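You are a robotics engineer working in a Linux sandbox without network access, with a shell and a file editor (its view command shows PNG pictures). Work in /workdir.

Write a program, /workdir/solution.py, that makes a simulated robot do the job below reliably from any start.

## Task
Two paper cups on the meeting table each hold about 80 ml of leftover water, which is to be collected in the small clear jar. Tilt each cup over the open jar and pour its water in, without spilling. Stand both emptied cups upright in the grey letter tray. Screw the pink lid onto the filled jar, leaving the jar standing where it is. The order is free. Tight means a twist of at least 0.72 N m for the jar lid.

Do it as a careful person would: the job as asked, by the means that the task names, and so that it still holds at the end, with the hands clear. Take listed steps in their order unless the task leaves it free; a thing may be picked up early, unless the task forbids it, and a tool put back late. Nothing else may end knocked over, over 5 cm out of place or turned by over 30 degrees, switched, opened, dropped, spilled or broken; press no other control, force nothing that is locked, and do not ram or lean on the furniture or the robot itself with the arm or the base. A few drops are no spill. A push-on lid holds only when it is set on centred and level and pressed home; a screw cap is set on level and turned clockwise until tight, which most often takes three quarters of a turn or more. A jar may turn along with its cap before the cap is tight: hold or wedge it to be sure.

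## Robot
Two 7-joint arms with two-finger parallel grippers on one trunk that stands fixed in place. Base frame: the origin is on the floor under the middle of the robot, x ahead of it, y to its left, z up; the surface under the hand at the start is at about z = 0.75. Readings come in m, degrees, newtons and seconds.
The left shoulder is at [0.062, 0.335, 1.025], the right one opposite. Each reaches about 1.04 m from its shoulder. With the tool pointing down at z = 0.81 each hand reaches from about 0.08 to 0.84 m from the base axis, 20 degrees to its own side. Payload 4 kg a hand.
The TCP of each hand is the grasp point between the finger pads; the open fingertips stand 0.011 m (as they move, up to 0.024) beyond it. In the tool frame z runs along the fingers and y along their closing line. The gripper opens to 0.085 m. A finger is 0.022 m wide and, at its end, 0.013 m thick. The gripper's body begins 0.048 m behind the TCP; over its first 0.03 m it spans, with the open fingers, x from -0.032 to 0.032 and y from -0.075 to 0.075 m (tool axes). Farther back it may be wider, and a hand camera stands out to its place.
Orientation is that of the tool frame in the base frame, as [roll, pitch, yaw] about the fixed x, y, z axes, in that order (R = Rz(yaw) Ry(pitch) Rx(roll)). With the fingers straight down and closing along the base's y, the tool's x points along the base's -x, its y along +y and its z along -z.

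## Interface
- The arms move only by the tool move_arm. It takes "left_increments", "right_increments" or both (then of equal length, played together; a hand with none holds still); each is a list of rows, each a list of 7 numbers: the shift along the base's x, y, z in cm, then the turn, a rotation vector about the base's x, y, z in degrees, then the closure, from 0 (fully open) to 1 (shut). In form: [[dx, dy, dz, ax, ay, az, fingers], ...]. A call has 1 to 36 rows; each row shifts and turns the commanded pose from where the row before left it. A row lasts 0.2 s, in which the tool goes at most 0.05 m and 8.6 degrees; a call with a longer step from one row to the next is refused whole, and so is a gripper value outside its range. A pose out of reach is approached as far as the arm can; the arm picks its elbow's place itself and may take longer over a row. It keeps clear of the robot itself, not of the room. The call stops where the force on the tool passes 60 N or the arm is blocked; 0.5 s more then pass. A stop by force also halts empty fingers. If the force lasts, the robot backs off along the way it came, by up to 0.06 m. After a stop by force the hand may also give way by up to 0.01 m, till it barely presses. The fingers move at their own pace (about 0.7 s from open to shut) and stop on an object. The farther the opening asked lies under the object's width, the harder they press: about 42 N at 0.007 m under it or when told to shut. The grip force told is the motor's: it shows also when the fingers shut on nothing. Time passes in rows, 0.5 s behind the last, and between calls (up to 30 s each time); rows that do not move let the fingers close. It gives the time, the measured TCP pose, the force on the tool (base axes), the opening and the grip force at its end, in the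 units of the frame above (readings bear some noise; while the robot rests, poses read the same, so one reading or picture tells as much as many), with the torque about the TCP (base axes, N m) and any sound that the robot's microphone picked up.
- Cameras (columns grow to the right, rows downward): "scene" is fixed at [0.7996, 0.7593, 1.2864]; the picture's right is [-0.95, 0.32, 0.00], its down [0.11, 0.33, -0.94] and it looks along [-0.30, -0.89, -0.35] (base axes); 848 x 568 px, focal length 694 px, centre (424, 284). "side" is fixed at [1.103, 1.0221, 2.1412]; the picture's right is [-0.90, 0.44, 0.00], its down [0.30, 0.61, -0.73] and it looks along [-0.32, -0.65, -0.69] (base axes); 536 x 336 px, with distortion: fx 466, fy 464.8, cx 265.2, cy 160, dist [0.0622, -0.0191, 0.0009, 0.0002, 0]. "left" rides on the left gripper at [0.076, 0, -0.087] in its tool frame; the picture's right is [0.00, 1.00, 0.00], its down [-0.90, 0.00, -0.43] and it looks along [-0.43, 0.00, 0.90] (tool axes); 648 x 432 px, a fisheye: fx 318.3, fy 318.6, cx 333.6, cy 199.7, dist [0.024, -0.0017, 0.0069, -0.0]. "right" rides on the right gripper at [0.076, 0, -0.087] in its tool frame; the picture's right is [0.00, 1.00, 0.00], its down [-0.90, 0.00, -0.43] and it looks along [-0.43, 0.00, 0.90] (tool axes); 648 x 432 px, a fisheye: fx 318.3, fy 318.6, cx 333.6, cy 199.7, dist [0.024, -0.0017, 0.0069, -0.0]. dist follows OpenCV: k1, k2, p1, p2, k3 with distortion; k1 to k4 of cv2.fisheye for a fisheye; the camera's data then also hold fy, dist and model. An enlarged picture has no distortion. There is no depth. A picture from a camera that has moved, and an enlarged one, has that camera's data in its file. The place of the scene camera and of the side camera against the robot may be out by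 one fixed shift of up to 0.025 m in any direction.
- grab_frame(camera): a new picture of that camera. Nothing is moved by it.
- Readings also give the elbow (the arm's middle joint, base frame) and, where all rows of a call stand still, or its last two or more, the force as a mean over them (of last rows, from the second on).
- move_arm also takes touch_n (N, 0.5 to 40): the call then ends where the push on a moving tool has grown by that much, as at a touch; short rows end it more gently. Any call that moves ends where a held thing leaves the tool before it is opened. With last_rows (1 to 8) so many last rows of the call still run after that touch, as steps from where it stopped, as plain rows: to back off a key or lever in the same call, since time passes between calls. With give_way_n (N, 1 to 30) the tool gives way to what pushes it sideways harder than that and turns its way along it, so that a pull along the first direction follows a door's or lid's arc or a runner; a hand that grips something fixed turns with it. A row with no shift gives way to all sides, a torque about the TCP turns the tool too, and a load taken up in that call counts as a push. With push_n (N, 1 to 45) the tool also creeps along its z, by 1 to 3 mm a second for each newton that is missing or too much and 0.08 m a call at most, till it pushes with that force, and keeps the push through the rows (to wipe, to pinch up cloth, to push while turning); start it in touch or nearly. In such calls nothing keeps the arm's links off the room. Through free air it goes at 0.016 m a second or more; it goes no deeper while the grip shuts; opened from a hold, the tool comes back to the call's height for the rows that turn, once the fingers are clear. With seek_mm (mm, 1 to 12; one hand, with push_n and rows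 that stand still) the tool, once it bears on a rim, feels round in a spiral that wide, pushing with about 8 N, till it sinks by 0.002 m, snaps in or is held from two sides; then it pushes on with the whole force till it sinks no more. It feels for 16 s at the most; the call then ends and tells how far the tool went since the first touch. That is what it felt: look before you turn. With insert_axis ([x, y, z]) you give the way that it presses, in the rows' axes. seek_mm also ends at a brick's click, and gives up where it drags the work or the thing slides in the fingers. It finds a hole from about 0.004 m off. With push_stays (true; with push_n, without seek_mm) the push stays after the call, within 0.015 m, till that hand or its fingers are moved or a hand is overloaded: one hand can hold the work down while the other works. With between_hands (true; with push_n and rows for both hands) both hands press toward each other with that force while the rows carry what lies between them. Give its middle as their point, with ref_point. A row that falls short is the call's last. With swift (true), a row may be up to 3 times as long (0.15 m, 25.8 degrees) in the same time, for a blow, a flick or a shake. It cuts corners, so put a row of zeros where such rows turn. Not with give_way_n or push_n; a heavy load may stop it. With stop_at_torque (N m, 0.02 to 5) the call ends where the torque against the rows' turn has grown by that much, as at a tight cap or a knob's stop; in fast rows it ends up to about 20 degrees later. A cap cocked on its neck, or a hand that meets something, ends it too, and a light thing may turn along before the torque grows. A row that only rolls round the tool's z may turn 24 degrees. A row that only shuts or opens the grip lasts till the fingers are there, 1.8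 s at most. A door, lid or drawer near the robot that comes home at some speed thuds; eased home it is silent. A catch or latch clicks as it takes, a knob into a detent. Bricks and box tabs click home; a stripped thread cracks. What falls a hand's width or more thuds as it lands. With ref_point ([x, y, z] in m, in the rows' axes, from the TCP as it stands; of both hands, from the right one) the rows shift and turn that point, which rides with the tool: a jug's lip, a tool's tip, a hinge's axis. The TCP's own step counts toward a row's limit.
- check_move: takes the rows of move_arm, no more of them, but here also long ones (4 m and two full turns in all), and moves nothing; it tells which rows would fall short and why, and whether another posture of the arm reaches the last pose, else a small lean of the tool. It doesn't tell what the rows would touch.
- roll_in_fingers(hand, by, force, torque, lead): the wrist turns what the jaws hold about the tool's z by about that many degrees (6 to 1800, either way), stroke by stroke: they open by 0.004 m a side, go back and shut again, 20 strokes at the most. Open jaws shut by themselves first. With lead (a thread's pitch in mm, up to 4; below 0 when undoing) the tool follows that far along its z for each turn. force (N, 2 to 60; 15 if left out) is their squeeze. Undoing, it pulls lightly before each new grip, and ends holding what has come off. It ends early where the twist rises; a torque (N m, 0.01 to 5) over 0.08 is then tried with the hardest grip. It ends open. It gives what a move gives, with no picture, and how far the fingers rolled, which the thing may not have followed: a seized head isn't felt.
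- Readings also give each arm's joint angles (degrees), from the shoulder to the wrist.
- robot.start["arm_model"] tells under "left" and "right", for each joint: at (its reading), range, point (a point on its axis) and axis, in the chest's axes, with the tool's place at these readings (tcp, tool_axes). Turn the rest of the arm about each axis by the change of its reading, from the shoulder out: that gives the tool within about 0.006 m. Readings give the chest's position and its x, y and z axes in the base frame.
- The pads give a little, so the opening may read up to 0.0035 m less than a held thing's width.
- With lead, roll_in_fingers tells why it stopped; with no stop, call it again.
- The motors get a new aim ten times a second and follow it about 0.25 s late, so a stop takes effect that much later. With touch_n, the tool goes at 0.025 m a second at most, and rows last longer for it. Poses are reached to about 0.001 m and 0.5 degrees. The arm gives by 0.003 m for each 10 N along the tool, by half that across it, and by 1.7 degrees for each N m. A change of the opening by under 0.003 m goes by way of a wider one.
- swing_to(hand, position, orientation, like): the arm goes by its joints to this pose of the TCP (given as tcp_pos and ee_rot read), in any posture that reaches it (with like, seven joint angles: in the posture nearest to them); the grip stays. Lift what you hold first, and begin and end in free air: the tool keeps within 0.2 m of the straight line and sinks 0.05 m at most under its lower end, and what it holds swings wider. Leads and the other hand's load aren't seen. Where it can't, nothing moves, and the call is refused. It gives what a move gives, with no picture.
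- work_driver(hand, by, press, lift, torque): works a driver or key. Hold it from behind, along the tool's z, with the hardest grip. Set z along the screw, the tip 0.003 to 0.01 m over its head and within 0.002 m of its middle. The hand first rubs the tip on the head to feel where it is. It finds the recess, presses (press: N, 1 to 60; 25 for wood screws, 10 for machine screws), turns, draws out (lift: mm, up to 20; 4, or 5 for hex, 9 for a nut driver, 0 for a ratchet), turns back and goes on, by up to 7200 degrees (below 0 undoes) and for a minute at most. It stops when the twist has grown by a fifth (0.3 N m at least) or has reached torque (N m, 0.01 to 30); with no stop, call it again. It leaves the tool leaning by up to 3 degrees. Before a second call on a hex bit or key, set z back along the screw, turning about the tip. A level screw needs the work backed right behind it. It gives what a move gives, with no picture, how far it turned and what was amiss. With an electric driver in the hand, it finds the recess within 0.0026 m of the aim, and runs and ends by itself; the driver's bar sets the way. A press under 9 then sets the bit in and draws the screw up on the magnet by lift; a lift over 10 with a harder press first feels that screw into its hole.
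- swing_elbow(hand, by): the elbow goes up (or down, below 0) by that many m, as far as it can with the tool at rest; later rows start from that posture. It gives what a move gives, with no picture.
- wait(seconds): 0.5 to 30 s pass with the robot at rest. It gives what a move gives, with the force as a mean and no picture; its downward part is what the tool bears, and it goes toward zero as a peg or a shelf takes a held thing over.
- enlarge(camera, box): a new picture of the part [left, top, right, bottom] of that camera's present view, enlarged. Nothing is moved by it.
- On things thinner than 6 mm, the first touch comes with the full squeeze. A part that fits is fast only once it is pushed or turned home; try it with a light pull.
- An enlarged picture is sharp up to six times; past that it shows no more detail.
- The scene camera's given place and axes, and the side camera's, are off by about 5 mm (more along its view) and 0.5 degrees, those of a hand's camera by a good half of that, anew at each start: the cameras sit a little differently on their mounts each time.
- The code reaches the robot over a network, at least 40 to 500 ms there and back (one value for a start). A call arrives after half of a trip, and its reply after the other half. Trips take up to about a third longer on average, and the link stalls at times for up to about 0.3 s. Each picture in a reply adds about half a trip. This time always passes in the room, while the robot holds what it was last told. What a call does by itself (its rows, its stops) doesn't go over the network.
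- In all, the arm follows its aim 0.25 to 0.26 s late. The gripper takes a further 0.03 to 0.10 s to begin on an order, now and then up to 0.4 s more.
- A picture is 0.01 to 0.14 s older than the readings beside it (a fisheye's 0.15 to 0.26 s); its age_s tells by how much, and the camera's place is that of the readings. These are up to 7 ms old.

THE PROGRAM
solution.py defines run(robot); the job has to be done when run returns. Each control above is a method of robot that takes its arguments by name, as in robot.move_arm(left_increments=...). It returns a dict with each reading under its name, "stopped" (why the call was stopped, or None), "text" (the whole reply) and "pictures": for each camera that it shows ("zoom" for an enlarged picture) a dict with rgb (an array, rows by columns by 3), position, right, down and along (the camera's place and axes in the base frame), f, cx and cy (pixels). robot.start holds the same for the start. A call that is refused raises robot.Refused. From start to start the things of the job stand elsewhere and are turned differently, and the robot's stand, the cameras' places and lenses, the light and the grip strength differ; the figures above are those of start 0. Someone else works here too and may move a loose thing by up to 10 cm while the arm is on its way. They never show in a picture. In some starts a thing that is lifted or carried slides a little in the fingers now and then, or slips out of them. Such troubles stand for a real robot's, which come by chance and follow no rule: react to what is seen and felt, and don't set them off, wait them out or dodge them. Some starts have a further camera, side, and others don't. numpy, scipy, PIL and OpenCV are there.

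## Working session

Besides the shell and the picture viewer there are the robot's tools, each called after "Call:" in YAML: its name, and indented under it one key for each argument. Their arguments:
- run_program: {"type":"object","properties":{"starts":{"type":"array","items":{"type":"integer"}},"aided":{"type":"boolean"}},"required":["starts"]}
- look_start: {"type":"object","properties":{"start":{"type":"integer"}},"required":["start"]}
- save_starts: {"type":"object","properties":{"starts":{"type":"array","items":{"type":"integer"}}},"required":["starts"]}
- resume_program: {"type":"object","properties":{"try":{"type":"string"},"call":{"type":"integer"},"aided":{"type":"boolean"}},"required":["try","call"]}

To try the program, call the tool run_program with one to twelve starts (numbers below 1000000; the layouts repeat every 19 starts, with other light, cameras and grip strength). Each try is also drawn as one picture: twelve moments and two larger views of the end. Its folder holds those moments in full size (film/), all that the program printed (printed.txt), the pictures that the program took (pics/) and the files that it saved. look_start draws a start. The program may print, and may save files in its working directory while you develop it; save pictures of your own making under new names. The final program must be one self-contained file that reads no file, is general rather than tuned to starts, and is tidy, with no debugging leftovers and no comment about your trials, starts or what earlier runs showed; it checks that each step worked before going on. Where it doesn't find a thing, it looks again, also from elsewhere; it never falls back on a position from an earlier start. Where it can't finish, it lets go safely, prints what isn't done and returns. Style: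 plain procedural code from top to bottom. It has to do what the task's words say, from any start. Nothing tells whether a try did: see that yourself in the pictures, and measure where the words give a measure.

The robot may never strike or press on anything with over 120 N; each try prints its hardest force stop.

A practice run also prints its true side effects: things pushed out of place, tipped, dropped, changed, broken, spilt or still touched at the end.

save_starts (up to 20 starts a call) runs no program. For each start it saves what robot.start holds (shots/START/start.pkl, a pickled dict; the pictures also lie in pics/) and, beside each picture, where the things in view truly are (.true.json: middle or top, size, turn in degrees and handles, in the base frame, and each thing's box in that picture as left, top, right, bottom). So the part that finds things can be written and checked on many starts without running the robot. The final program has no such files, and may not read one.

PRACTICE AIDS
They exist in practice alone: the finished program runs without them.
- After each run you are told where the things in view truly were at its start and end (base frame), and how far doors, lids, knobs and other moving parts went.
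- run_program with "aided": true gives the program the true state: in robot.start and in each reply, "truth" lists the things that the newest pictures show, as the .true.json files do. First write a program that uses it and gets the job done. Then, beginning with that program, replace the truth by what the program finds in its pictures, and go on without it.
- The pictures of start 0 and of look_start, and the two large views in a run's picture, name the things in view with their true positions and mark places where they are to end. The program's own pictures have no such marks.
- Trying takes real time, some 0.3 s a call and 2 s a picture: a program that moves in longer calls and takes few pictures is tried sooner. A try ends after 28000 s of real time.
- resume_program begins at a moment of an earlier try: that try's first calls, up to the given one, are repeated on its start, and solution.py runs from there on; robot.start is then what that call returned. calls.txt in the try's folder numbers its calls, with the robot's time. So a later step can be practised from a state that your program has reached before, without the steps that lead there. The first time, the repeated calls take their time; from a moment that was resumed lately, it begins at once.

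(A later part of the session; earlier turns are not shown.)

```bash
cd /workdir; cat src/50_plan.py src/60_move.py
```

```text
# ---------------------------------------------------------------- planning

def arm_links(hand, pose):
    """The wrist from the shoulder, and the directions of the upper arm and the forearm with the elbow up."""
    wrist = pose[..., :3] - HAND_LENGTH * frames(pose)[..., 2] - SHOULDER[hand]
    out, span = unit(wrist), length(wrist)[..., None]
    along = (UPPER_ARM ** 2 - FOREARM ** 2 + span ** 2) / (2 * span)
    elbow = along * out + np.sqrt((UPPER_ARM ** 2 - along ** 2).clip(1e-6)) * unit(UP - out * out[..., 2:])
    return wrist, unit(elbow), unit(wrist - elbow)


def joint_angles(hand, pose):
    """The joint angles for a pose with the elbow up."""
    wrist, upper, fore = arm_links(hand, pose)
    hinge = unit(np.cross(upper, fore))
    to_tool = np.array([np.cross(hinge, fore), hinge, fore]) @ frames(pose) * [-1, -1, 1]
    a, b, c = Rotation.from_matrix(to_tool).as_euler("ZYZ", degrees=True)
    if abs(a) > 90:
        a, b, c = a - 180 * np.sign(a), -b, c - 180 * np.sign(c)
    angles = np.array([bearing(wrist), np.degrees(np.arctan2(upper @ heading(bearing(wrist)), upper[2])), 0,
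                       np.degrees(np.arccos(upper @ fore)), a, b, c])
    return angles * ([-1, 1, 1, 1, 1, 1, 1] if hand == "left" else [1, 1, -1, 1, -1, 1, -1])


def hand_balls(pose, gap, load=0.0):
    """Middles and radii of balls that fill the hand, its camera, the wrist and a load round the TCP."""
    y = gap / 2
    finger = np.array([[0, y + 0.005, 0.002, 0.011], [0, y + 0.007, -0.02, 0.012], [0, y + 0.012, -0.042, 0.02],
                       [0, y + 0.012, -0.065, 0.02], [0, 0.035, -0.08, 0.025]])
    body = [[0, 0, -0.078, 0.032], [0, 0, -0.11, 0.039], [0, 0, -0.135, 0.039], [0, 0, -0.18, 0.048],
            [0, 0, -0.22, 0.048], [0, 0, -0.26, 0.048], [0, 0, -0.31, 0.062], [0.079, 0, -0.096, 0.02], [0, 0, 0, load]]
    balls = np.concatenate([finger, finger * [1, -1, 1, 1], body])
    return pose[..., None, :3] + balls[:, :3] @ np.swapaxes(frames(pose), -1, -2), balls[:, 3]


def clear_of(balls, start, stop, radius, height):
    """The least distance of balls from a wall along a line on the table; with no length, from a round thing."""
    middles, radii = balls
    offset, run = middles[..., :2] - start[:2], stop[:2] - start[:2]
    share = (offset @ run / (run @ run + 1e-12)).clip(0, 1)
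    beside = length(offset - share[..., None] * run) - radius
    return (np.hypot(beside.clip(0), (middles[..., 2] - TABLE - height).clip(0)) - radii).min(-1)


def clearance(job, balls, besides):
    """The least distance of balls from the things, and from the chairs that may stand behind the table's edge."""
    outline = tray_outline(job.tray.at)
    walls = [(a, b, 0.002, TRAY_WALL) for a, b in zip(outline, outline[1:])]
    walls += [(thing.at, thing.at, thing.radius, thing.height) for thing in (*job.cups, job.jar, job.lid)
              if not any(thing is other for other in (*besides, *job.held.values()))]
    behind, left = heading(job.edge[0]) * (job.edge[1] - 0.35), heading(job.edge[0] + 90)
    walls.append((behind - 2 * left, behind + 2 * left, 0.1, 0.22))
    return np.min([clear_of(balls, *wall) for wall in walls], 0)


def crowding(room):
    return np.where(room > 0.002, 3 * np.exp(-room.clip(0) / 0.012), np.inf)


def strain(hand, pose):
    """How near poses come to the arm's limits; infinite beyond them."""
    wrist, _, fore = arm_links(hand, pose)
    span = length(wrist)
    bend = np.degrees(np.arccos((fore * frames(pose)[..., 2]).sum(-1).clip(-1, 1)))
    possible = (span > 0.27) & (span < 0.724) & (bend < 108) & (wrist[..., 0] > 0.08)
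    return np.where(possible, ((span - 0.52) / 0.2) ** 4 + (bend / 100) ** 4, np.inf)


def effort(job, hand, plans, gap, besides=(), load=0.0):
    """How awkward each plan is for an arm; infinite where it is out of reach or touches something."""
    room = clearance(job, hand_balls(line(plans[:, :-1], plans[:, 1:], 4), gap, load), besides).min((1, 2))
    askew = np.abs(plans[:, 0, 3] - bearing(plans[:, -1] - poses(SHOULDER[hand], 0, 0)))
    return strain(hand, plans).max(1) + crowding(room) + (askew / 90) ** 2


def azimuths(hand, spot, most):
    return bearing(at(spot, 0) - SHOULDER[hand]) + np.arange(-most, most + 1, 6.0)


def grip_plans(job, hand, thing, height, pitch, ahead):
    """Plans to come down behind a thing and put the open fingers round it, and their efforts."""
    grip = shifted(poses(at(thing.at, height), azimuths(hand, thing.at, 120), pitch), ahead)
    before = shifted(grip, 0.08, 0.03)
    plans = np.stack([raised(before), before, grip], 1)
    return plans, effort(job, hand, plans, FULL_GAP, [thing]) + strain(hand, raised(grip))


def upright_hold():
    """The middle of the rim and the axis of a cup just gripped, in the tool frame."""
    return np.array([[CUP_AHEAD, 0, CUP_HEIGHT - CUP_GRIP], UP]) @ frames(poses(np.zeros(3), 0, CUP_PITCH))


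def pour_poses(jar, azimuth, side, hold):
    """The poses that roll a held cup to one side with its lip over the jar's mouth."""
    pose = poses(np.zeros(3), np.asarray(azimuth)[..., None], CUP_PITCH, side * POUR[:, 0])
    middle, axis = frames(pose) @ hold[0], frames(pose) @ hold[1]
    lip = middle + CUP_RIM * unit(axis * axis[..., 2:] - UP)
    pose[..., :3] = at(jar, JAR_HEIGHT) - POUR[:, 1:2] * heading(bearing(axis)) + POUR[:, 2:] * UP - lip
    return pose


def pour_plans(job, hand, cup, hold):
    plans = np.concatenate([pour_poses(job.jar.at, azimuths(hand, job.jar.at, 90), side, hold) for side in (1, -1)])
    plans = np.concatenate([raised(plans[:, :1]) * [1, 1, 1, 1, 1, 0], plans], 1)
    return plans, effort(job, hand, plans, CUP_GAP, [cup, job.jar], load=0.06)


def stand_poses(spots, azimuth, hold):
    """The poses at which a held cup stands upright on spots."""
    pose = poses(spots, azimuth, np.degrees(np.arctan2(-hold[1, 2], hold[1, 0])))
    pose[..., :3] -= frames(pose) @ (hold[0] - CUP_HEIGHT * hold[1])
    return pose


def stand_plans(job, hand, cup, hold, spots):
    """Plans to stand a held cup on one of the spots and draw the hand back, their efforts and their spots."""
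    turns = azimuths(hand, spots.mean(0), 90)[::2]
    spots, turns = np.repeat(spots, len(turns), 0), np.tile(turns, len(spots))
    stand = stand_poses(spots, turns, hold)
    away = shifted(stand, 0.06, 0.035)
    plans = np.stack([raised(stand), stand, away, raised(away)], 1)
    others = [other.at for other in job.cups if other is not cup] + [job.jar.at, job.lid.at]
    room = np.min([length(spots[:, :2] - other) for other in others], 0) - 2 * CUP_RIM
    return plans, effort(job, hand, plans, FULL_GAP, [cup]) + crowding(room), spots


def tray_plans(job, hand, cup, hold):
    inside = grid(np.linspace(-0.07, 0.07, 8), np.linspace(-0.115, 0.115, 13))
    plans, efforts, spots = stand_plans(job, hand, cup, hold, on_tray(job.tray.at, inside) + TRAY_FLOOR * UP)
    margin = (TRAY_HALF - np.abs(inside)).min(1) - CUP_RIM
    return plans, efforts + np.repeat(crowding(margin), len(plans) // len(inside)), spots


def room_for_next(job, cup, spots):
    """For each spot of a cup in the tray, the least effort with which the other cup can then be stood there."""
    later = [other for other in job.cups if other is not cup and not other.stored]
    if not later:
        return 0.0
    first = best_hand(job, later[0])
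    options = [tray_plans(job, hand, later[0], upright_hold()) for hand in (first, OTHER[first])]
    plans, efforts, places = (np.concatenate(parts) for parts in zip(*options))
    efforts[len(efforts) // 2:] += 5
    possible = np.isfinite(efforts)
    balls = hand_balls(plans[possible, 1:3], FULL_GAP)
    distinct, which = np.unique(spots, axis=0, return_inverse=True)
    rooms = [np.minimum(clear_of(balls, spot, spot, CUP_RIM, CUP_HEIGHT).min(1), length(places[possible] - spot) - 2 * CUP_RIM)
             for spot in distinct]
    return (efforts[possible] + crowding(np.array(rooms))).min(1, initial=30)[which.ravel()]


def best_hand(job, cup):
    """The hand that can grip a cup and do most of what is left to do with it."""
    def burden(hand):
        grip = grip_plans(job, hand, cup, CUP_GRIP, CUP_PITCH, CUP_AHEAD)[1].min()
        pour = pour_plans(job, hand, cup, upright_hold())[1].min(initial=40) if cup.full else 0
        return grip + pour + tray_plans(job, hand, cup, upright_hold())[1].min(initial=20)

    return min(HANDS, key=burden)


def relay_spots(job, cup):
    """Spots on the table, between the cup and the jar and round them."""
    spots = (cup.at + job.jar.at) / 2 + square(0.2, 0.04)
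    spots = spots[(spots @ heading(job.edge[0])[:2] > job.edge[1] + 0.1) & (length(spots - job.tray.at[:2]) > 0.28)]
    return at(spots, 0)


def grip_height(pitch):
    """How high the TCP is over the foot of a gripped lid; the corners of leaning fingers hang lower."""
    return LID_GRIP + 0.008 * np.cos(np.radians(pitch))


def turn_poses(spot, height, turns, pitch, offset):
    """Poses at these azimuths that keep a point of the tool frame over a spot, at a height."""
    pose = poses(at(spot, height), turns, pitch)
    pose[..., :3] -= frames(pose) @ offset
    return pose


def stroke(job, hand, pitch, holder_pose):
    """The azimuths, in clockwise order, of the longest turn that a hand can make on the jar's lid."""
    turns = azimuths(hand, job.jar.at, 150)[::-1]
    pose = turn_poses(job.jar.at, LID_SEATED + LID_GRIP, turns, pitch, np.zeros(3))
    (ours, our_radii), (theirs, their_radii) = hand_balls(pose, LID_LOOSE), hand_balls(holder_pose, 2 * JAR_RADIUS)
    room = (length(ours[:, :, None] - theirs) - our_radii[:, None] - their_radii).min((1, 2))
    free = np.isfinite(strain(hand, pose) + strain(hand, shifted(pose, up=0.05))) & (room > 0)
    runs = np.split(turns, np.flatnonzero(~free))
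    return max((run[np.isin(run, turns[free])] for run in runs), key=len)


# ---------------------------------------------------------------- moving

def need(condition, trouble):
    if not condition:
        raise RuntimeError(trouble)


def measured(job, hand):
    """The TCP and the tool's axes, as last read."""
    return np.array(job.now[hand + "_tcp_pos"]), Rotation.from_euler("xyz", job.now[hand + "_ee_rot"], degrees=True).as_matrix()


def rows_for(job, hand, path):
    """The increments that lead from what a hand was last told through a path of poses."""
    points, axes = np.vstack([job.aim[hand][0], path[:, :3]]), np.concatenate([[job.aim[hand][1]], frames(path)])
    turns = Rotation.from_matrix(axes[1:] @ np.swapaxes(axes[:-1], 1, 2)).as_rotvec(degrees=True)
    rows = np.c_[100 * np.diff(points, axis=0), turns, np.full(len(path), 1 - job.gap[hand] / FULL_GAP)]
    return {hand + "_increments": rows.tolist()}


def divided(start, plan, speed, spin):
    """A plan cut into steps of at most this many metres and degrees."""
    path = [start]
    for goal in np.reshape(plan, (-1, 6)):
        change = goal - path[-1]
        count = int(np.ceil(max(length(change[:3]) / speed, np.abs(change[3:]).sum() / spin, 1e-3)))
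        path.extend(line(path[-1], goal, count + 1)[1:])


def note_arrival(job, hand, path):
    """Keep track of where a hand is after a path. Gives why it stopped short, or None."""
    tcp, axes = measured(job, hand)
    turns = Rotation.from_matrix(axes @ np.swapaxes(frames(path), 1, 2)).as_rotvec(degrees=True)
    miss = length(path[:, :3] - tcp) + 0.002 * length(turns)
    trouble = job.now["stopped"] or ("out of reach" if miss[-1] > 0.02 else None)
    if trouble or "out of reach" in job.now["text"]:
        nearest = miss.argmin()
        job.pose[hand], job.aim[hand] = np.r_[tcp, path[nearest, 3:] + [turns[nearest, 2], 0, 0]], (tcp, axes)
    else:
        job.pose[hand], job.aim[hand] = path[-1], (path[-1, :3], frames(path[-1]))
    return trouble


def try_move(job, hand, plan, speed=0.035, spin=7.0, **options):
    """Follow a plan and come to rest. Gives why the arm stopped short, or None."""
    path = divided(job.pose[hand], plan, speed, spin)
    for part in np.array_split(np.vstack([path, path[-1]]), len(path) // 36 + 1):
        job.now = job.robot.move_arm(**rows_for(job, hand, part), **options)
        trouble = note_arrival(job, hand, part)
        if trouble:
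            return trouble
    return None


def move(job, hand, plan, **pace):
    trouble = try_move(job, hand, plan, **pace)
    need(not trouble, f"the {hand} arm stopped: {trouble}")


def set_gap(job, hand, gap):
    job.gap[hand] = gap
    job.now = job.robot.move_arm(**{hand + "_increments": [[0.0] * 6 + [1 - gap / FULL_GAP]]})


def route(hand, start, goal, height):
    """A way between two poses: up to a height, round the shoulder and down."""
    ends = raised(np.array([start, goal]), height)
    wrists = (ends[:, :3] - HAND_LENGTH * frames(ends)[..., 2] - SHOULDER[hand])[:, :2]
    way = line(*ends, 9)
    wrist = SHOULDER[hand] + np.linspace(*length(wrists), 9)[:, None] * heading(np.linspace(*bearing(wrists), 9))
    way[:, :2] = (wrist + HAND_LENGTH * frames(way)[..., 2])[:, :2]
    return np.vstack([way, goal])


def travel(job, hand, goal, height=TRAVEL):
    move(job, hand, route(hand, job.pose[hand], goal, height))


def in_reach(job, hand, plan, height=TRAVEL):
    """Whether the arm can go to a plan's beginning and follow it from there."""
    path = divided(job.pose[hand], np.vstack([route(hand, job.pose[hand], plan[0], height), plan]), 0.02, 5)
    path = path[np.linspace(0, len(path) - 1, 36).round().astype(int)]
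    return "fall short" not in job.robot.check_move(**rows_for(job, hand, path))["text"]


def choose(job, hand, plans, efforts, height=TRAVEL):
    """The number of the easiest plan that the arm can follow."""
    efforts = efforts.copy()
    for _ in range(15):
        best = efforts.argmin()
        if not np.isfinite(efforts[best]):
            break
        if in_reach(job, hand, plans[best], height):
            return best
        efforts += 2 * np.exp(-length(plans[:, -1, 3:] - plans[best, -1, 3:]) / 15)
        efforts[best] = np.inf
    raise RuntimeError(f"the {hand} arm finds no way")


def park_pose(hand, glance=GLANCES[0]):
    """A pose high up at a hand's own side, from which its camera overlooks the table."""
    pose = poses(SHOULDER[hand] + [0.15, 0.26 * SIDE[hand], 0.36], -glance[0] * SIDE[hand], glance[1])
    pose[:3] += HAND_LENGTH * frames(pose)[:, 2]
    return pose


def swing(job, hand, pose):
    """Go to a pose by the joints, which brings the elbow up. Gives whether it could be done."""
    try:
        job.now = job.robot.swing_to(hand=hand, position=pose[:3].tolist(), like=joint_angles(hand, pose).tolist(),
                                     orientation=Rotation.from_matrix(frames(pose)).as_euler("xyz", degrees=True).tolist())
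    except job.robot.Refused:
        return False
    return not note_arrival(job, hand, pose[None])


def park(job, hand):
    if np.allclose(job.pose[hand], park_pose(hand)):
        return
    try_move(job, hand, route(hand, job.pose[hand], park_pose(hand), TRAVEL))
    swing(job, hand, park_pose(hand))
```

```bash
cd /workdir; cat src/70_look.py src/80_cups.py src/85_lid.py src/90_run.py dev/trace.py
```

```text
# ---------------------------------------------------------------- looking

def look(job, hand):
    """A new view from a hand's camera, placed by the hand's reading and by where the view shows the pads."""
    view = with_features(job.robot.grab_frame(camera=hand)["pictures"][hand])
    if job.gap[hand] == FULL_GAP and job.mount[hand][1] < 0.55:
        job.mount[hand] = max(job.mount[hand], camera_place(view), key=lambda found: found[1])
    tcp, axes = measured(job, hand)
    view.update(tcp=tcp, axes=axes, position=tcp + axes @ job.mount[hand][0])
    if any(job.held.get(hand) is cup for cup in job.cups):
        middle, axis = upright_hold() @ axes.T
        outline = project(view, rim_points(tcp + middle, axis, axes[:, 1], -0.004))
        cv2.fillConvexPoly(view["grey"], cv2.convexHull(outline.astype(np.int32)), np.nan)
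    return view


def loose_things(job):
    return [thing for thing in (job.jar, job.lid, *job.cups, job.tray) if not any(thing is held for held in job.held.values())]


def unclaimed(job, thing, spots):
    """The spots at which no other cup is known to stand."""
    for cup in job.cups:
        if cup is not thing and cup.at is not None and not any(cup is held for held in job.held.values()):
            spots = spots[length(spots - cup.at) > 0.06]
    return spots


def search_table(job, thing, views):
    """Where on the whole table the views show a thing best, and the fit."""
    spots = square(1.1, 0.02 if thing is job.tray else 0.007) + [0.3, 0.1]
    spots = spots[(spots @ heading(job.edge[0])[:2] > job.edge[1]) & (length(spots) < 1.35)]
    if thing is job.tray:
        patches = at(spots[:, None] + square(0.08, 0.04), 0)
        grey = np.nan_to_num([sample(view["grey"], project(view, patches)).mean(1) for view in views]).max(0)
        return find_tray(views, spots[np.argsort(-grey)[:120]], np.arange(0, 360, 12))
    return find_round(thing.fit, views, showing(views, *thing.sign, unclaimed(job, thing, spots)), 0.007)


def survey(job, least=1):
    """Look over the table from the free hands, from ever new angles, until no thing is missing."""
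    views = []
    for count, glance in enumerate(GLANCES, 1):
        for hand in HANDS:
            if hand not in job.held:
                travel(job, hand, park_pose(hand, glance))
                views.append(look(job, hand))
        if count < least:
            continue
        for thing in loose_things(job):
            if thing.at is None:
                place, fit = search_table(job, thing, views)
                thing.at = place if fit > thing.sure else None
                if thing is job.jar and thing.at is not None and least > 1:
                    job.edge = find_table_edge(views, at(place, 0))
        missing = [thing.name for thing in loose_things(job) if thing.at is None]
        if not missing:
            break
    for hand in HANDS:
        if hand not in job.held:
            travel(job, hand, park_pose(hand))
    need(not missing, "nowhere to be seen: " + ", ".join(missing))


def track(job, thing, view):
    """Look for a thing round its last place and bring that up to date. Gives whether the view shows it."""
    if thing is job.tray:
        place, fit = find_tray([view], thing.at[:2] + square(0.12, 0.02), thing.at[2] + np.arange(-30, 31, 10), thing.at)
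    else:
        place, fit = find_round(thing.fit, [view], unclaimed(job, thing, thing.at + square(0.12, 0.006)), 0.006, thing.base)
    shift, near = length((place - thing.at)[:2]), length(at(place, 0) - view["position"]) < 0.45
    seen = fit > thing.sure * (1 if shift > 0.025 else 0.55)
    if seen and (near or shift > 0.025):
        thing.at = place
    return seen


def as_planned(job, hand, target, slack=0.012):
    """Look at all things again, and search for a small target if it is gone. Gives whether nothing has moved."""
    things = loose_things(job)
    before = [thing.at for thing in things]
    own, other = look(job, hand), look(job, OTHER[hand])
    for thing in things:
        if not track(job, thing, own) and not track(job, thing, other) and thing is target is not job.tray:
            thing.at = None
            survey(job)
            return False
    return all(length((thing.at - old)[:2]) < (slack if thing is target else 0.025) for thing, old in zip(things, before))


# ---------------------------------------------------------------- the cups

def reach_round(job, hand, thing, height, pitch, ahead):
    """Put the open fingers round a standing thing, looking at it from above and from close by."""
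    for _ in range(6):
        plans, efforts = grip_plans(job, hand, thing, height, pitch, ahead)
        plan = plans[choose(job, hand, plans, efforts)]
        travel(job, hand, plan[0])
        if not as_planned(job, hand, thing):
            continue
        move(job, hand, plan[1], speed=0.025)
        old = thing.at
        if not track(job, thing, look(job, hand)) or length(thing.at - old) > 0.012:
            continue
        grip = shifted(poses(at(thing.at, height), plan[2, 3], pitch), ahead)
        move(job, hand, [shifted(grip, 0.06, 0.015), shifted(grip, 0.025), grip], speed=0.012)
        return
    raise RuntimeError(f"the {thing.name} wasn't found in one place for long enough")


def gripping(job, hand):
    return job.now[hand + "_gripper_force"] > 1.0 and job.now[hand + "_finger_gap"] > 0.05


def cup_hold(job, hand):
    """How the cup sits in the fingers now: the middle of its rim and its axis, in the tool frame."""
    hold, fit = find_rim(look(job, hand), upright_hold(), SQUEEZE * job.now[hand + "_gripper_force"])
    need(gripping(job, hand) and fit > 0.4, "the cup has slipped from the fingers")
    return hold


def pick_cup(job, hand, cup):
    reach_round(job, hand, cup, CUP_GRIP + cup.base, CUP_PITCH, CUP_AHEAD)
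    for gap in (CUP_GAP, CUP_GAP - 0.0035):
        set_gap(job, hand, gap)
        if job.now[hand + "_gripper_force"] > 3.5:
            break
    need(gripping(job, hand), "the fingers shut beside the cup")
    job.held[hand] = cup
    move(job, hand, shifted(job.pose[hand], up=0.02), speed=0.008)
    cup_hold(job, hand)
    move(job, hand, raised(job.pose[hand]), speed=0.025)


def weight(job, hand):
    job.now = job.robot.wait(seconds=2.0)
    return -job.now[hand + "_mean force"][2]


def pour(job, hand, cup):
    """Empty the held cup into the jar."""
    for _ in range(6):
        hold = cup_hold(job, hand)
        plans, efforts = pour_plans(job, hand, cup, hold)
        plan = plans[choose(job, hand, plans, efforts)]
        azimuth, side = plan[1, 3], np.sign(plan[1, 5])
        travel(job, hand, plan[0])
        move(job, hand, plan[1], spin=5)
        if as_planned(job, hand, job.jar):
            move(job, hand, pour_poses(job.jar.at, azimuth, side, hold)[1], speed=0.02)
            full, old = weight(job, hand), job.jar.at
            if track(job, job.jar, look(job, hand)) and length(job.jar.at - old) < 0.012:
                path = pour_poses(job.jar.at, azimuth, side, cup_hold(job, hand))
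                move(job, hand, path[1:3], speed=0.01, spin=4)
                move(job, hand, path[3:], spin=2.2)
                job.now = job.robot.wait(seconds=2.5)
                move(job, hand, path[:0:-1], spin=4)
                cup.full = False
                print('weight', round(full - weight(job, hand), 2))
        move(job, hand, plan[1::-1])
        if not cup.full:
            return
    raise RuntimeError("the cup couldn't be brought over the jar")


def stands_in_tray(job, cup):
    sides = heading(job.tray.at[2] + np.array([0, 90]))[:, :2]
    return bool((np.abs(sides @ (cup.at - job.tray.at[:2])) < TRAY_HALF - CUP_FOOT).all())


def stand_cup(job, hand, cup, in_tray):
    """Stand the held cup in the tray, or else on the table where the other hand can take it."""
    for _ in range(6):
        hold = cup_hold(job, hand)
        if in_tray:
            plans, efforts, spots = tray_plans(job, hand, cup, hold)
            efforts = efforts + room_for_next(job, cup, spots)
        else:
            plans, efforts, spots = stand_plans(job, hand, cup, hold, relay_spots(job, cup))
            efforts = efforts + ((length(spots - SHOULDER[OTHER[hand]]) - 0.7) / 0.15) ** 2
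        best = choose(job, hand, plans, efforts)
        travel(job, hand, plans[best, 0])
        if not as_planned(job, hand, job.tray, 0.008):
            continue
        stand = stand_poses(spots[best], plans[best, 0, 3], cup_hold(job, hand))
        move(job, hand, shifted(stand, up=TRAY_WALL + 0.02), speed=0.025)
        if try_move(job, hand, shifted(stand, up=0.008), speed=0.005, touch_n=3):
            move(job, hand, raised(job.pose[hand]), speed=0.02)
            continue
        stand = stand_poses(spots[best], plans[best, 0, 3], cup_hold(job, hand))
        try_move(job, hand, shifted(stand, up=-0.012), speed=0.0015, touch_n=1.5)
        set_gap(job, hand, FULL_GAP)
        del job.held[hand]
        cup.at, cup.base = spots[best, :2], spots[best, 2] - TABLE
        move(job, hand, shifted(job.pose[hand], 0.06, 0.035), speed=0.012)
        move(job, hand, raised(job.pose[hand]), speed=0.025)
        as_planned(job, hand, cup)
        cup.stored = not cup.full and stands_in_tray(job, cup)
        return
    raise RuntimeError("no free place was found for the cup")


def clear_cup(job, cup):
    """Take a cup as far on its way, over the jar to the tray, as one hand can."""
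    hand = best_hand(job, cup)
    pick_cup(job, hand, cup)
    if cup.full and np.isfinite(pour_plans(job, hand, cup, upright_hold())[1].min()):
        pour(job, hand, cup)
    stand_cup(job, hand, cup, not cup.full and np.isfinite(tray_plans(job, hand, cup, upright_hold())[1].min()))
    park(job, hand)


# ---------------------------------------------------------------- the lid

def lid_hold(job, hand, view):
    """Where the middle of the held lid's lower edge is, in the tool frame."""
    foot, fit = find_lid(view, view["tcp"] - LID_GRIP * UP)
    need(gripping(job, hand) and fit > 0.5, "the lid has slipped from the fingers")
    return (foot - view["tcp"]) @ view["axes"]


def pick_lid(job, hand, pitch):
    for _ in range(6):
        grip = poses(at(job.lid.at, grip_height(pitch)), azimuths(hand, job.lid.at, 120), pitch)
        plans = np.stack([raised(grip, LID_TRAVEL), grip], 1)
        plan = plans[choose(job, hand, plans, effort(job, hand, plans, FULL_GAP, [job.lid]))]
        travel(job, hand, plan[0])
        if not as_planned(job, hand, job.lid):
            continue
        grip, old = np.r_[job.lid.at, plan[1, 2:]], job.lid.at
        move(job, hand, shifted(grip, up=0.04), speed=0.025)
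        if not track(job, job.lid, look(job, hand)) or length(job.lid.at - old) > 0.012:
            continue
        grip[:2] = job.lid.at
        move(job, hand, [shifted(grip, up=0.025), grip], speed=0.008)
        set_gap(job, hand, 0.0)
        need(gripping(job, hand), "the fingers shut beside the lid")
        job.held[hand] = job.lid
        move(job, hand, shifted(grip, up=0.03), speed=0.012)
        lid_hold(job, hand, look(job, hand))
        return
    raise RuntimeError("the lid wasn't found in one place for long enough")


def hold_jar(job, hand):
    reach_round(job, hand, job.jar, JAR_GRIP, JAR_PITCH, JAR_AHEAD)
    track(job, job.jar, look(job, hand))
    move(job, hand, shifted(poses(at(job.jar.at, JAR_GRIP), job.pose[hand][3], JAR_PITCH), JAR_AHEAD))
    set_gap(job, hand, 0.0)
    need(gripping(job, hand), "the fingers shut beside the jar")
    job.held[hand] = job.jar


def seat_lid(job, hand, azimuth, pitch):
    """Set the lid over the jar's neck, down to the thread, and let it settle. Gives the middle of its lower edge."""
    for _ in range(4):
        travel(job, hand, poses(at(job.jar.at, 0.155), azimuth, pitch), LID_TRAVEL)
        view = look(job, hand)
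        offset = lid_hold(job, hand, view)
        jar, fit = find_round(jar_fit, [view], job.jar.at + square(0.015, 0.002), 0.002)
        jar = jar if fit > 0.2 else job.jar.at
        aim = jar - (view["tcp"] - job.pose[hand][:3])[:2]
        move(job, hand, turn_poses(aim, JAR_HEIGHT + 0.008, azimuth, pitch, offset), speed=0.012)
        try_move(job, hand, turn_poses(aim, LID_SEATED - 0.004, azimuth, pitch, offset), speed=0.0015, touch_n=5)
        tcp, axes = measured(job, hand)
        print('touch', (tcp + axes @ offset).round(4), 'jar', jar.round(4), round(fit, 2))
        if (tcp + axes @ offset)[2] > TABLE + LID_SEATED + 0.002:
            still = rows_for(job, hand, job.pose[hand][None])
            job.now = job.robot.move_arm(**still, push_n=8, seek_mm=5, insert_axis=[0, 0, -1])
            job.aim[hand] = measured(job, hand)
            job.pose[hand] = np.r_[job.aim[hand][0], job.pose[hand][3:]]
            print('seek', (job.aim[hand][0] + axes @ offset).round(4), job.now[hand + '_ft_force'], job.now['text'][-250:])
        set_gap(job, hand, LID_LOOSE)
        move(job, hand, shifted(job.pose[hand], up=0.004))
        foot, fit = find_lid(look(job, hand), at(jar, LID_SEATED))
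        print('settled', foot.round(4), round(fit, 2))
        need(fit > 0.5, "the lid has fallen off the jar")
        move(job, hand, poses(foot + grip_height(pitch) * UP, azimuth, pitch))
        set_gap(job, hand, 0.0)
        need(gripping(job, hand), "the fingers have lost the lid")
        if foot[2] < TABLE + LID_SEATED + 0.004:
            return foot
    raise RuntimeError("the lid doesn't go over the jar's neck")


def screw_lid(job, hand, foot, turns, pitch):
    """Turn the seated lid clockwise, stroke by stroke, and from the first resistance on in small steps, until it is tight."""
    turned, resisted, twist = 0.0, None, 0.0

    def on_thread(start, stop, press):
        way = np.linspace(start, stop, int(abs(stop - start) / 6) + 2)
        sunk = press + THREAD_LEAD * (turned + (start - way).clip(0)) / 360
        return poses(foot + (grip_height(pitch) - sunk[:, None]) * UP, way, pitch)

    while twist < TIGHT and turned < 1100 and (resisted is None or turned < resisted + 90):
        start = job.pose[hand][3]
        if start - turns[-1] < 5:
            set_gap(job, hand, LID_LOOSE)
            move(job, hand, on_thread(start, turns[0], 0))
            set_gap(job, hand, 0.0)
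            need(gripping(job, hand), "the fingers have lost the lid")
            continue
        if resisted is not None:
            move(job, hand, on_thread(start, start - 5, 0.001))
        elif try_move(job, hand, on_thread(start, turns[-1], 0.0015), spin=6, stop_at_torque=0.4):
            resisted = turned + start - job.pose[hand][3]
        turned += start - job.pose[hand][3]
        twist = job.now[hand + "_moment"][2]
        if resisted is None and twist > 0.4:
            resisted = turned
        elif resisted is not None and turned > resisted + 40 and twist < 0.25:
            resisted = None
        print('turned', round(turned), 'twist', twist, job.now[hand + '_ft_force'], job.now[OTHER[hand] + '_moment'][2], job.now[hand + '_tcp_pos'], (job.now['stopped'] or '')[60:])
    need(twist > TIGHT_ENOUGH, "the lid doesn't get tight")


def release_jar(job, hand):
    set_gap(job, hand, FULL_GAP)
    del job.held[hand]
    move(job, hand, shifted(job.pose[hand], 0.08, 0.03), speed=0.015)


def close_jar(job):
    """Hold the jar with the farther hand and screw the lid on with the nearer one."""
    hand = min(HANDS, key=lambda hand: length(at(job.jar.at, 0) - SHOULDER[hand]))
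    holder = OTHER[hand]
    plans, efforts = grip_plans(job, holder, job.jar, JAR_GRIP, JAR_PITCH, JAR_AHEAD)
    pitch = max((90, 80, 72, 65), key=lambda pitch: min(len(stroke(job, hand, pitch, plans[efforts.argmin(), -1])), 25))
    pick_lid(job, hand, pitch)
    aside = at(job.jar.at, LID_TRAVEL) + 0.22 * heading(job.edge[0] + 90 * SIDE[hand])
    travel(job, hand, poses(aside, bearing(aside - SHOULDER[hand]), pitch), LID_TRAVEL)
    hold_jar(job, holder)

    turns = stroke(job, hand, pitch, job.pose[holder])
    while len(turns) > 4 and not in_reach(job, hand, poses(at(job.jar.at, LID_SEATED + LID_GRIP), turns, pitch), LID_TRAVEL):
        turns = turns[2:-2]
    need(len(turns) > 4, "there is no room to turn the lid")
    print('stroke', pitch, turns[0], turns[-1])
    screw_lid(job, hand, seat_lid(job, hand, turns[0], pitch), turns, pitch)

    set_gap(job, hand, LID_LOOSE)
    del job.held[hand]
    job.lid.at, job.lid.base = job.jar.at, LID_SEATED - 0.003
    move(job, hand, raised(job.pose[hand], LID_TRAVEL), speed=0.015)
    set_gap(job, hand, FULL_GAP)
    seen = track(job, job.lid, look(job, hand))
    park(job, hand)
    release_jar(job, holder)
    park(job, holder)
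    need(seen and length(job.lid.at - job.jar.at) < 0.01, "the lid isn't seen on the jar")
    job.closed = True


# ---------------------------------------------------------------- the job

def new_job(robot):
    """What is known of the robot and the things; a thing's place is None while it is missing."""
    def thing(name, fit, sign, radius, height, **more):
        return SimpleNamespace(name=name, at=None, base=0.0, fit=fit, sign=sign, sure=0.5, radius=radius, height=height, **more)

    pink, tan = ("pink", 0.04, 25, 0.05), ("tan", 0.05, 9, 0.08)
    return SimpleNamespace(
        robot=robot, now=robot.start, pose={}, aim={}, held={}, gap=dict.fromkeys(HANDS, FULL_GAP),
        mount=dict.fromkeys(HANDS, (CAMERA_MOUNT, 0.2)), edge=(0.0, 0.0), closed=False,
        cups=[thing("cup", cup_fit, tan, CUP_RIM, CUP_HEIGHT, full=True, stored=False) for _ in range(2)],
        jar=thing("jar", jar_fit, pink, JAR_RADIUS, JAR_HEIGHT), lid=thing("lid", lid_fit, pink, LID_RADIUS, LID_HEIGHT),
        tray=SimpleNamespace(name="tray", at=None, sure=0.4))


def unfold(job):
    """Bring both hands up, with the cameras on top."""
    for hand in HANDS:
        look(job, hand)
    for hand in HANDS * 2:
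        if hand not in job.pose:
            swing(job, hand, poses(np.array([0.45, 0.36 * SIDE[hand], 1.2]), 0, 90))
    need(len(job.pose) == 2, "an arm can't be brought into its posture")


def run(robot):
    job = new_job(robot)
    unfold(job)
    survey(job, least=3)
    print('found', [(t.name, t.at.round(3)) for t in loose_things(job)], job.edge)
    for cup in sorted(job.cups, key=lambda cup: length(cup.at - job.jar.at)):
        while not cup.stored:
            clear_cup(job, cup)
    close_jar(job)
    print('done', job.now['t'])


# ---- development tracing (not part of the final program)
import pickle as _pk, time as _tm
_log = []
def _wrap(name, show):
    f = globals()[name]
    def g(job, *a, **k):
        r = f(job, *a, **k)
        try: show(job, a, r)
        except Exception as e: print('trace', name, e)
        return r
    globals()[name] = g
def _keep(job, a, v):
    _log.append(dict(truth=_truth[0], force=job.now[a[0] + '_gripper_force'], read_gap=job.now[a[0] + '_finger_gap'], t=job.now['t'], hand=a[0], gap=job.gap[a[0]], **{k: x for k, x in v.items() if k not in ('rgb', 'light', 'pink', 'tan', 'grey', 'colour')}))
    _pk.dump(_log, open('views.pkl', 'wb'))
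_wrap('look', _keep)
def _h(job, a, r):
    F = frames(poses(np.zeros(3), 0, CUP_PITCH))
    print(job.now['t'], 'hold', a[0], ((r[0] - upright_hold()[0]) @ F.T * 1e3).round(1), 'lean', round(np.degrees(np.arctan2(-r[1, 2], r[1, 0])), 1), 'fit', _last[0], 'grip', job.now[a[0] + '_finger_gap'], job.now[a[0] + '_gripper_force'])
_last = [0]
_fr = find_rim
def find_rim(*a):
    r = _fr(*a); _last[0] = round(r[1], 2); return r
_wrap('cup_hold', _h)
_wrap('choose', lambda job, a, r: print(job.now['t'], 'plan', a[0], a[1][r, -1].round(2), 'effort', a[2][r].round(1), 'best', a[2].min().round(1)))
_wrap('try_move', lambda job, a, r: r and print(job.now['t'], 'STOP', a[0], r[:90], job.pose[a[0]].round(3), job.now[a[0] + '_ft_force']))
_wrap('as_planned', lambda job, a, r: print(job.now['t'], 'as_planned', a[1].name, r, a[1].at.round(4)))
_wrap('swing', lambda job, a, r: r or print('swing failed', a))
_wrap('in_reach', lambda job, a, r: r or print('   not in reach', a[1][-1].round(2), job.now[a[0] + '_joint angles']))
_wrap('survey', lambda job, a, r: print(job.now['t'], 'survey done'))
_st = search_table
def search_table(job, thing, views):
    r = _st(job, thing, views); print('search', thing.name, r[0].round(3), round(r[1], 2)); return r
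_tr = track
def track(job, thing, view):
    old = thing.at; r = _tr(job, thing, view)
    if length((thing.at - old)[:2]) > .015: print('   MOVED', thing.name, old.round(3), thing.at.round(3))
    return r
np.set_printoptions(suppress=True, linewidth=200)
_truth = [None]
_nj = new_job
class _Proxy:
    def __init__(self, r): self._r = r
    def __getattr__(self, k): return getattr(self._r, k)
    def grab_frame(self, **k):
        r = self._r.grab_frame(**k); _truth[0] = r.get('truth'); return r
def new_job(robot): return _nj(_Proxy(robot))
def _true(job, hand, name):
    tcp, axes = measured(job, hand)
    o = [o for o in _truth[0] or [] if name in o['name'] and length(np.array(o['centre']) - tcp) < .05]
    return (o[0], ((np.array(o[0]['centre']) - tcp) @ axes @ frames(poses(np.zeros(3), 0, job.pose[hand][4] if name == 'lid' else CUP_PITCH)).T * 1e3).round(1), o[0]['tilt']) if o else None
_wrap('cup_hold', lambda job, a, r: _truth[0] and print('      true', _true(job, a[0], 'cup')[1:], 'pitch/roll', job.pose[a[0]][4:].round()))
_wrap('lid_hold', lambda job, a, r: print(job.now['t'], 'lid hold', (frames(poses(np.zeros(3), 0, job.pose[a[0]][4])) @ r * 1e3).round(1), _truth[0] and _true(job, a[0], 'lid')[1:]))
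```

```bash
cd /workdir; ls runs | tail -20; cat runs/012_start24/printed.txt | tail -30; tail -15 runs/012_start24/calls.txt; ls runs/012_start24 runs/012_start24/film
```

```text
009_start23
009_start24
009_start25
009_start26
009_start27
009_start28
010_start29
010_start30
010_start31
010_start32
010_start33
010_start34
010_start35
010_start36
010_start37
011_start28
012_start19
012_start24
012_start28
012_start30
253.1 as_planned cup True [ 1.0022 -0.1937]
267.3 plan right [ 0.67 -0.1   0.77 21.52 72.    0.  ] effort 0.1 best 0.1
273.5 as_planned lid True [ 0.67   -0.0995]
284.9 lid hold [  0.   -0.4 -23.9] (array([ -0.8,   0.2, -16.1]), 0)
290.9 plan left [  0.79  -0.17   0.79 -34.43  10.     0.  ] effort 0.2 best 0.2
298.1 as_planned jar True [ 0.8021 -0.1735]
306.1 STOP left out of reach [  0.727  -0.124   0.881 -33.44   10.      0.   ] [0.1, -1.0, 0.3]
Traceback (most recent call last):
  File "solution.py", line 1018, in run
    close_jar(job)
    ~~~~~~~~~^^^^^
  File "solution.py", line 962, in close_jar
    hold_jar(job, holder)
    ~~~~~~~~^^^^^^^^^^^^^
  File "solution.py", line 876, in hold_jar
    reach_round(job, hand, job.jar, JAR_GRIP, JAR_PITCH, JAR_AHEAD)
    ~~~~~~~~~~~^^^^^^^^^^^^^^^^^^^^^^^^^^^^^^^^^^^^^^^^^^^^^^^^^^^^
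  File "solution.py", line 731, in reach_round
    move(job, hand, plan[1], speed=0.025)
    ~~~~^^^^^^^^^^^^^^^^^^^^^^^^^^^^^^^^^
  File "solution.py", line 564, in move
    need(not trouble, f"the {hand} arm stopped: {trouble}")
    ~~~~^^^^^^^^^^^^^^^^^^^^^^^^^^^^^^^^^^^^^^^^^^^^^^^^^^^
  File "solution.py", line 511, in need
    raise RuntimeError(trouble)
RuntimeError: the left arm stopped: out of reach
109 273.5 s move_arm
110 273.9 s grab_frame
111 274.4 s grab_frame
112 278.0 s move_arm
113 278.4 s grab_frame
114 281.1 s move_arm
115 283.0 s move_arm
116 284.9 s move_arm
117 285.2 s grab_frame
118 290.9 s move_arm
119 291.2 s check_move
120 298.1 s move_arm
121 298.4 s grab_frame
122 298.9 s grab_frame
123 306.1 s move_arm
runs/012_start24:
calls.txt
film
film.png
pics
printed.txt
solution.py
views.pkl

runs/012_start24/film:
00_0s.png
01_28s.png
02_43s.png
03_71s.png
04_91s.png
05_114s.png
06_128s.png
07_155s.png
08_192s.png
09_229s.png
10_262s.png
11_306s.png
```

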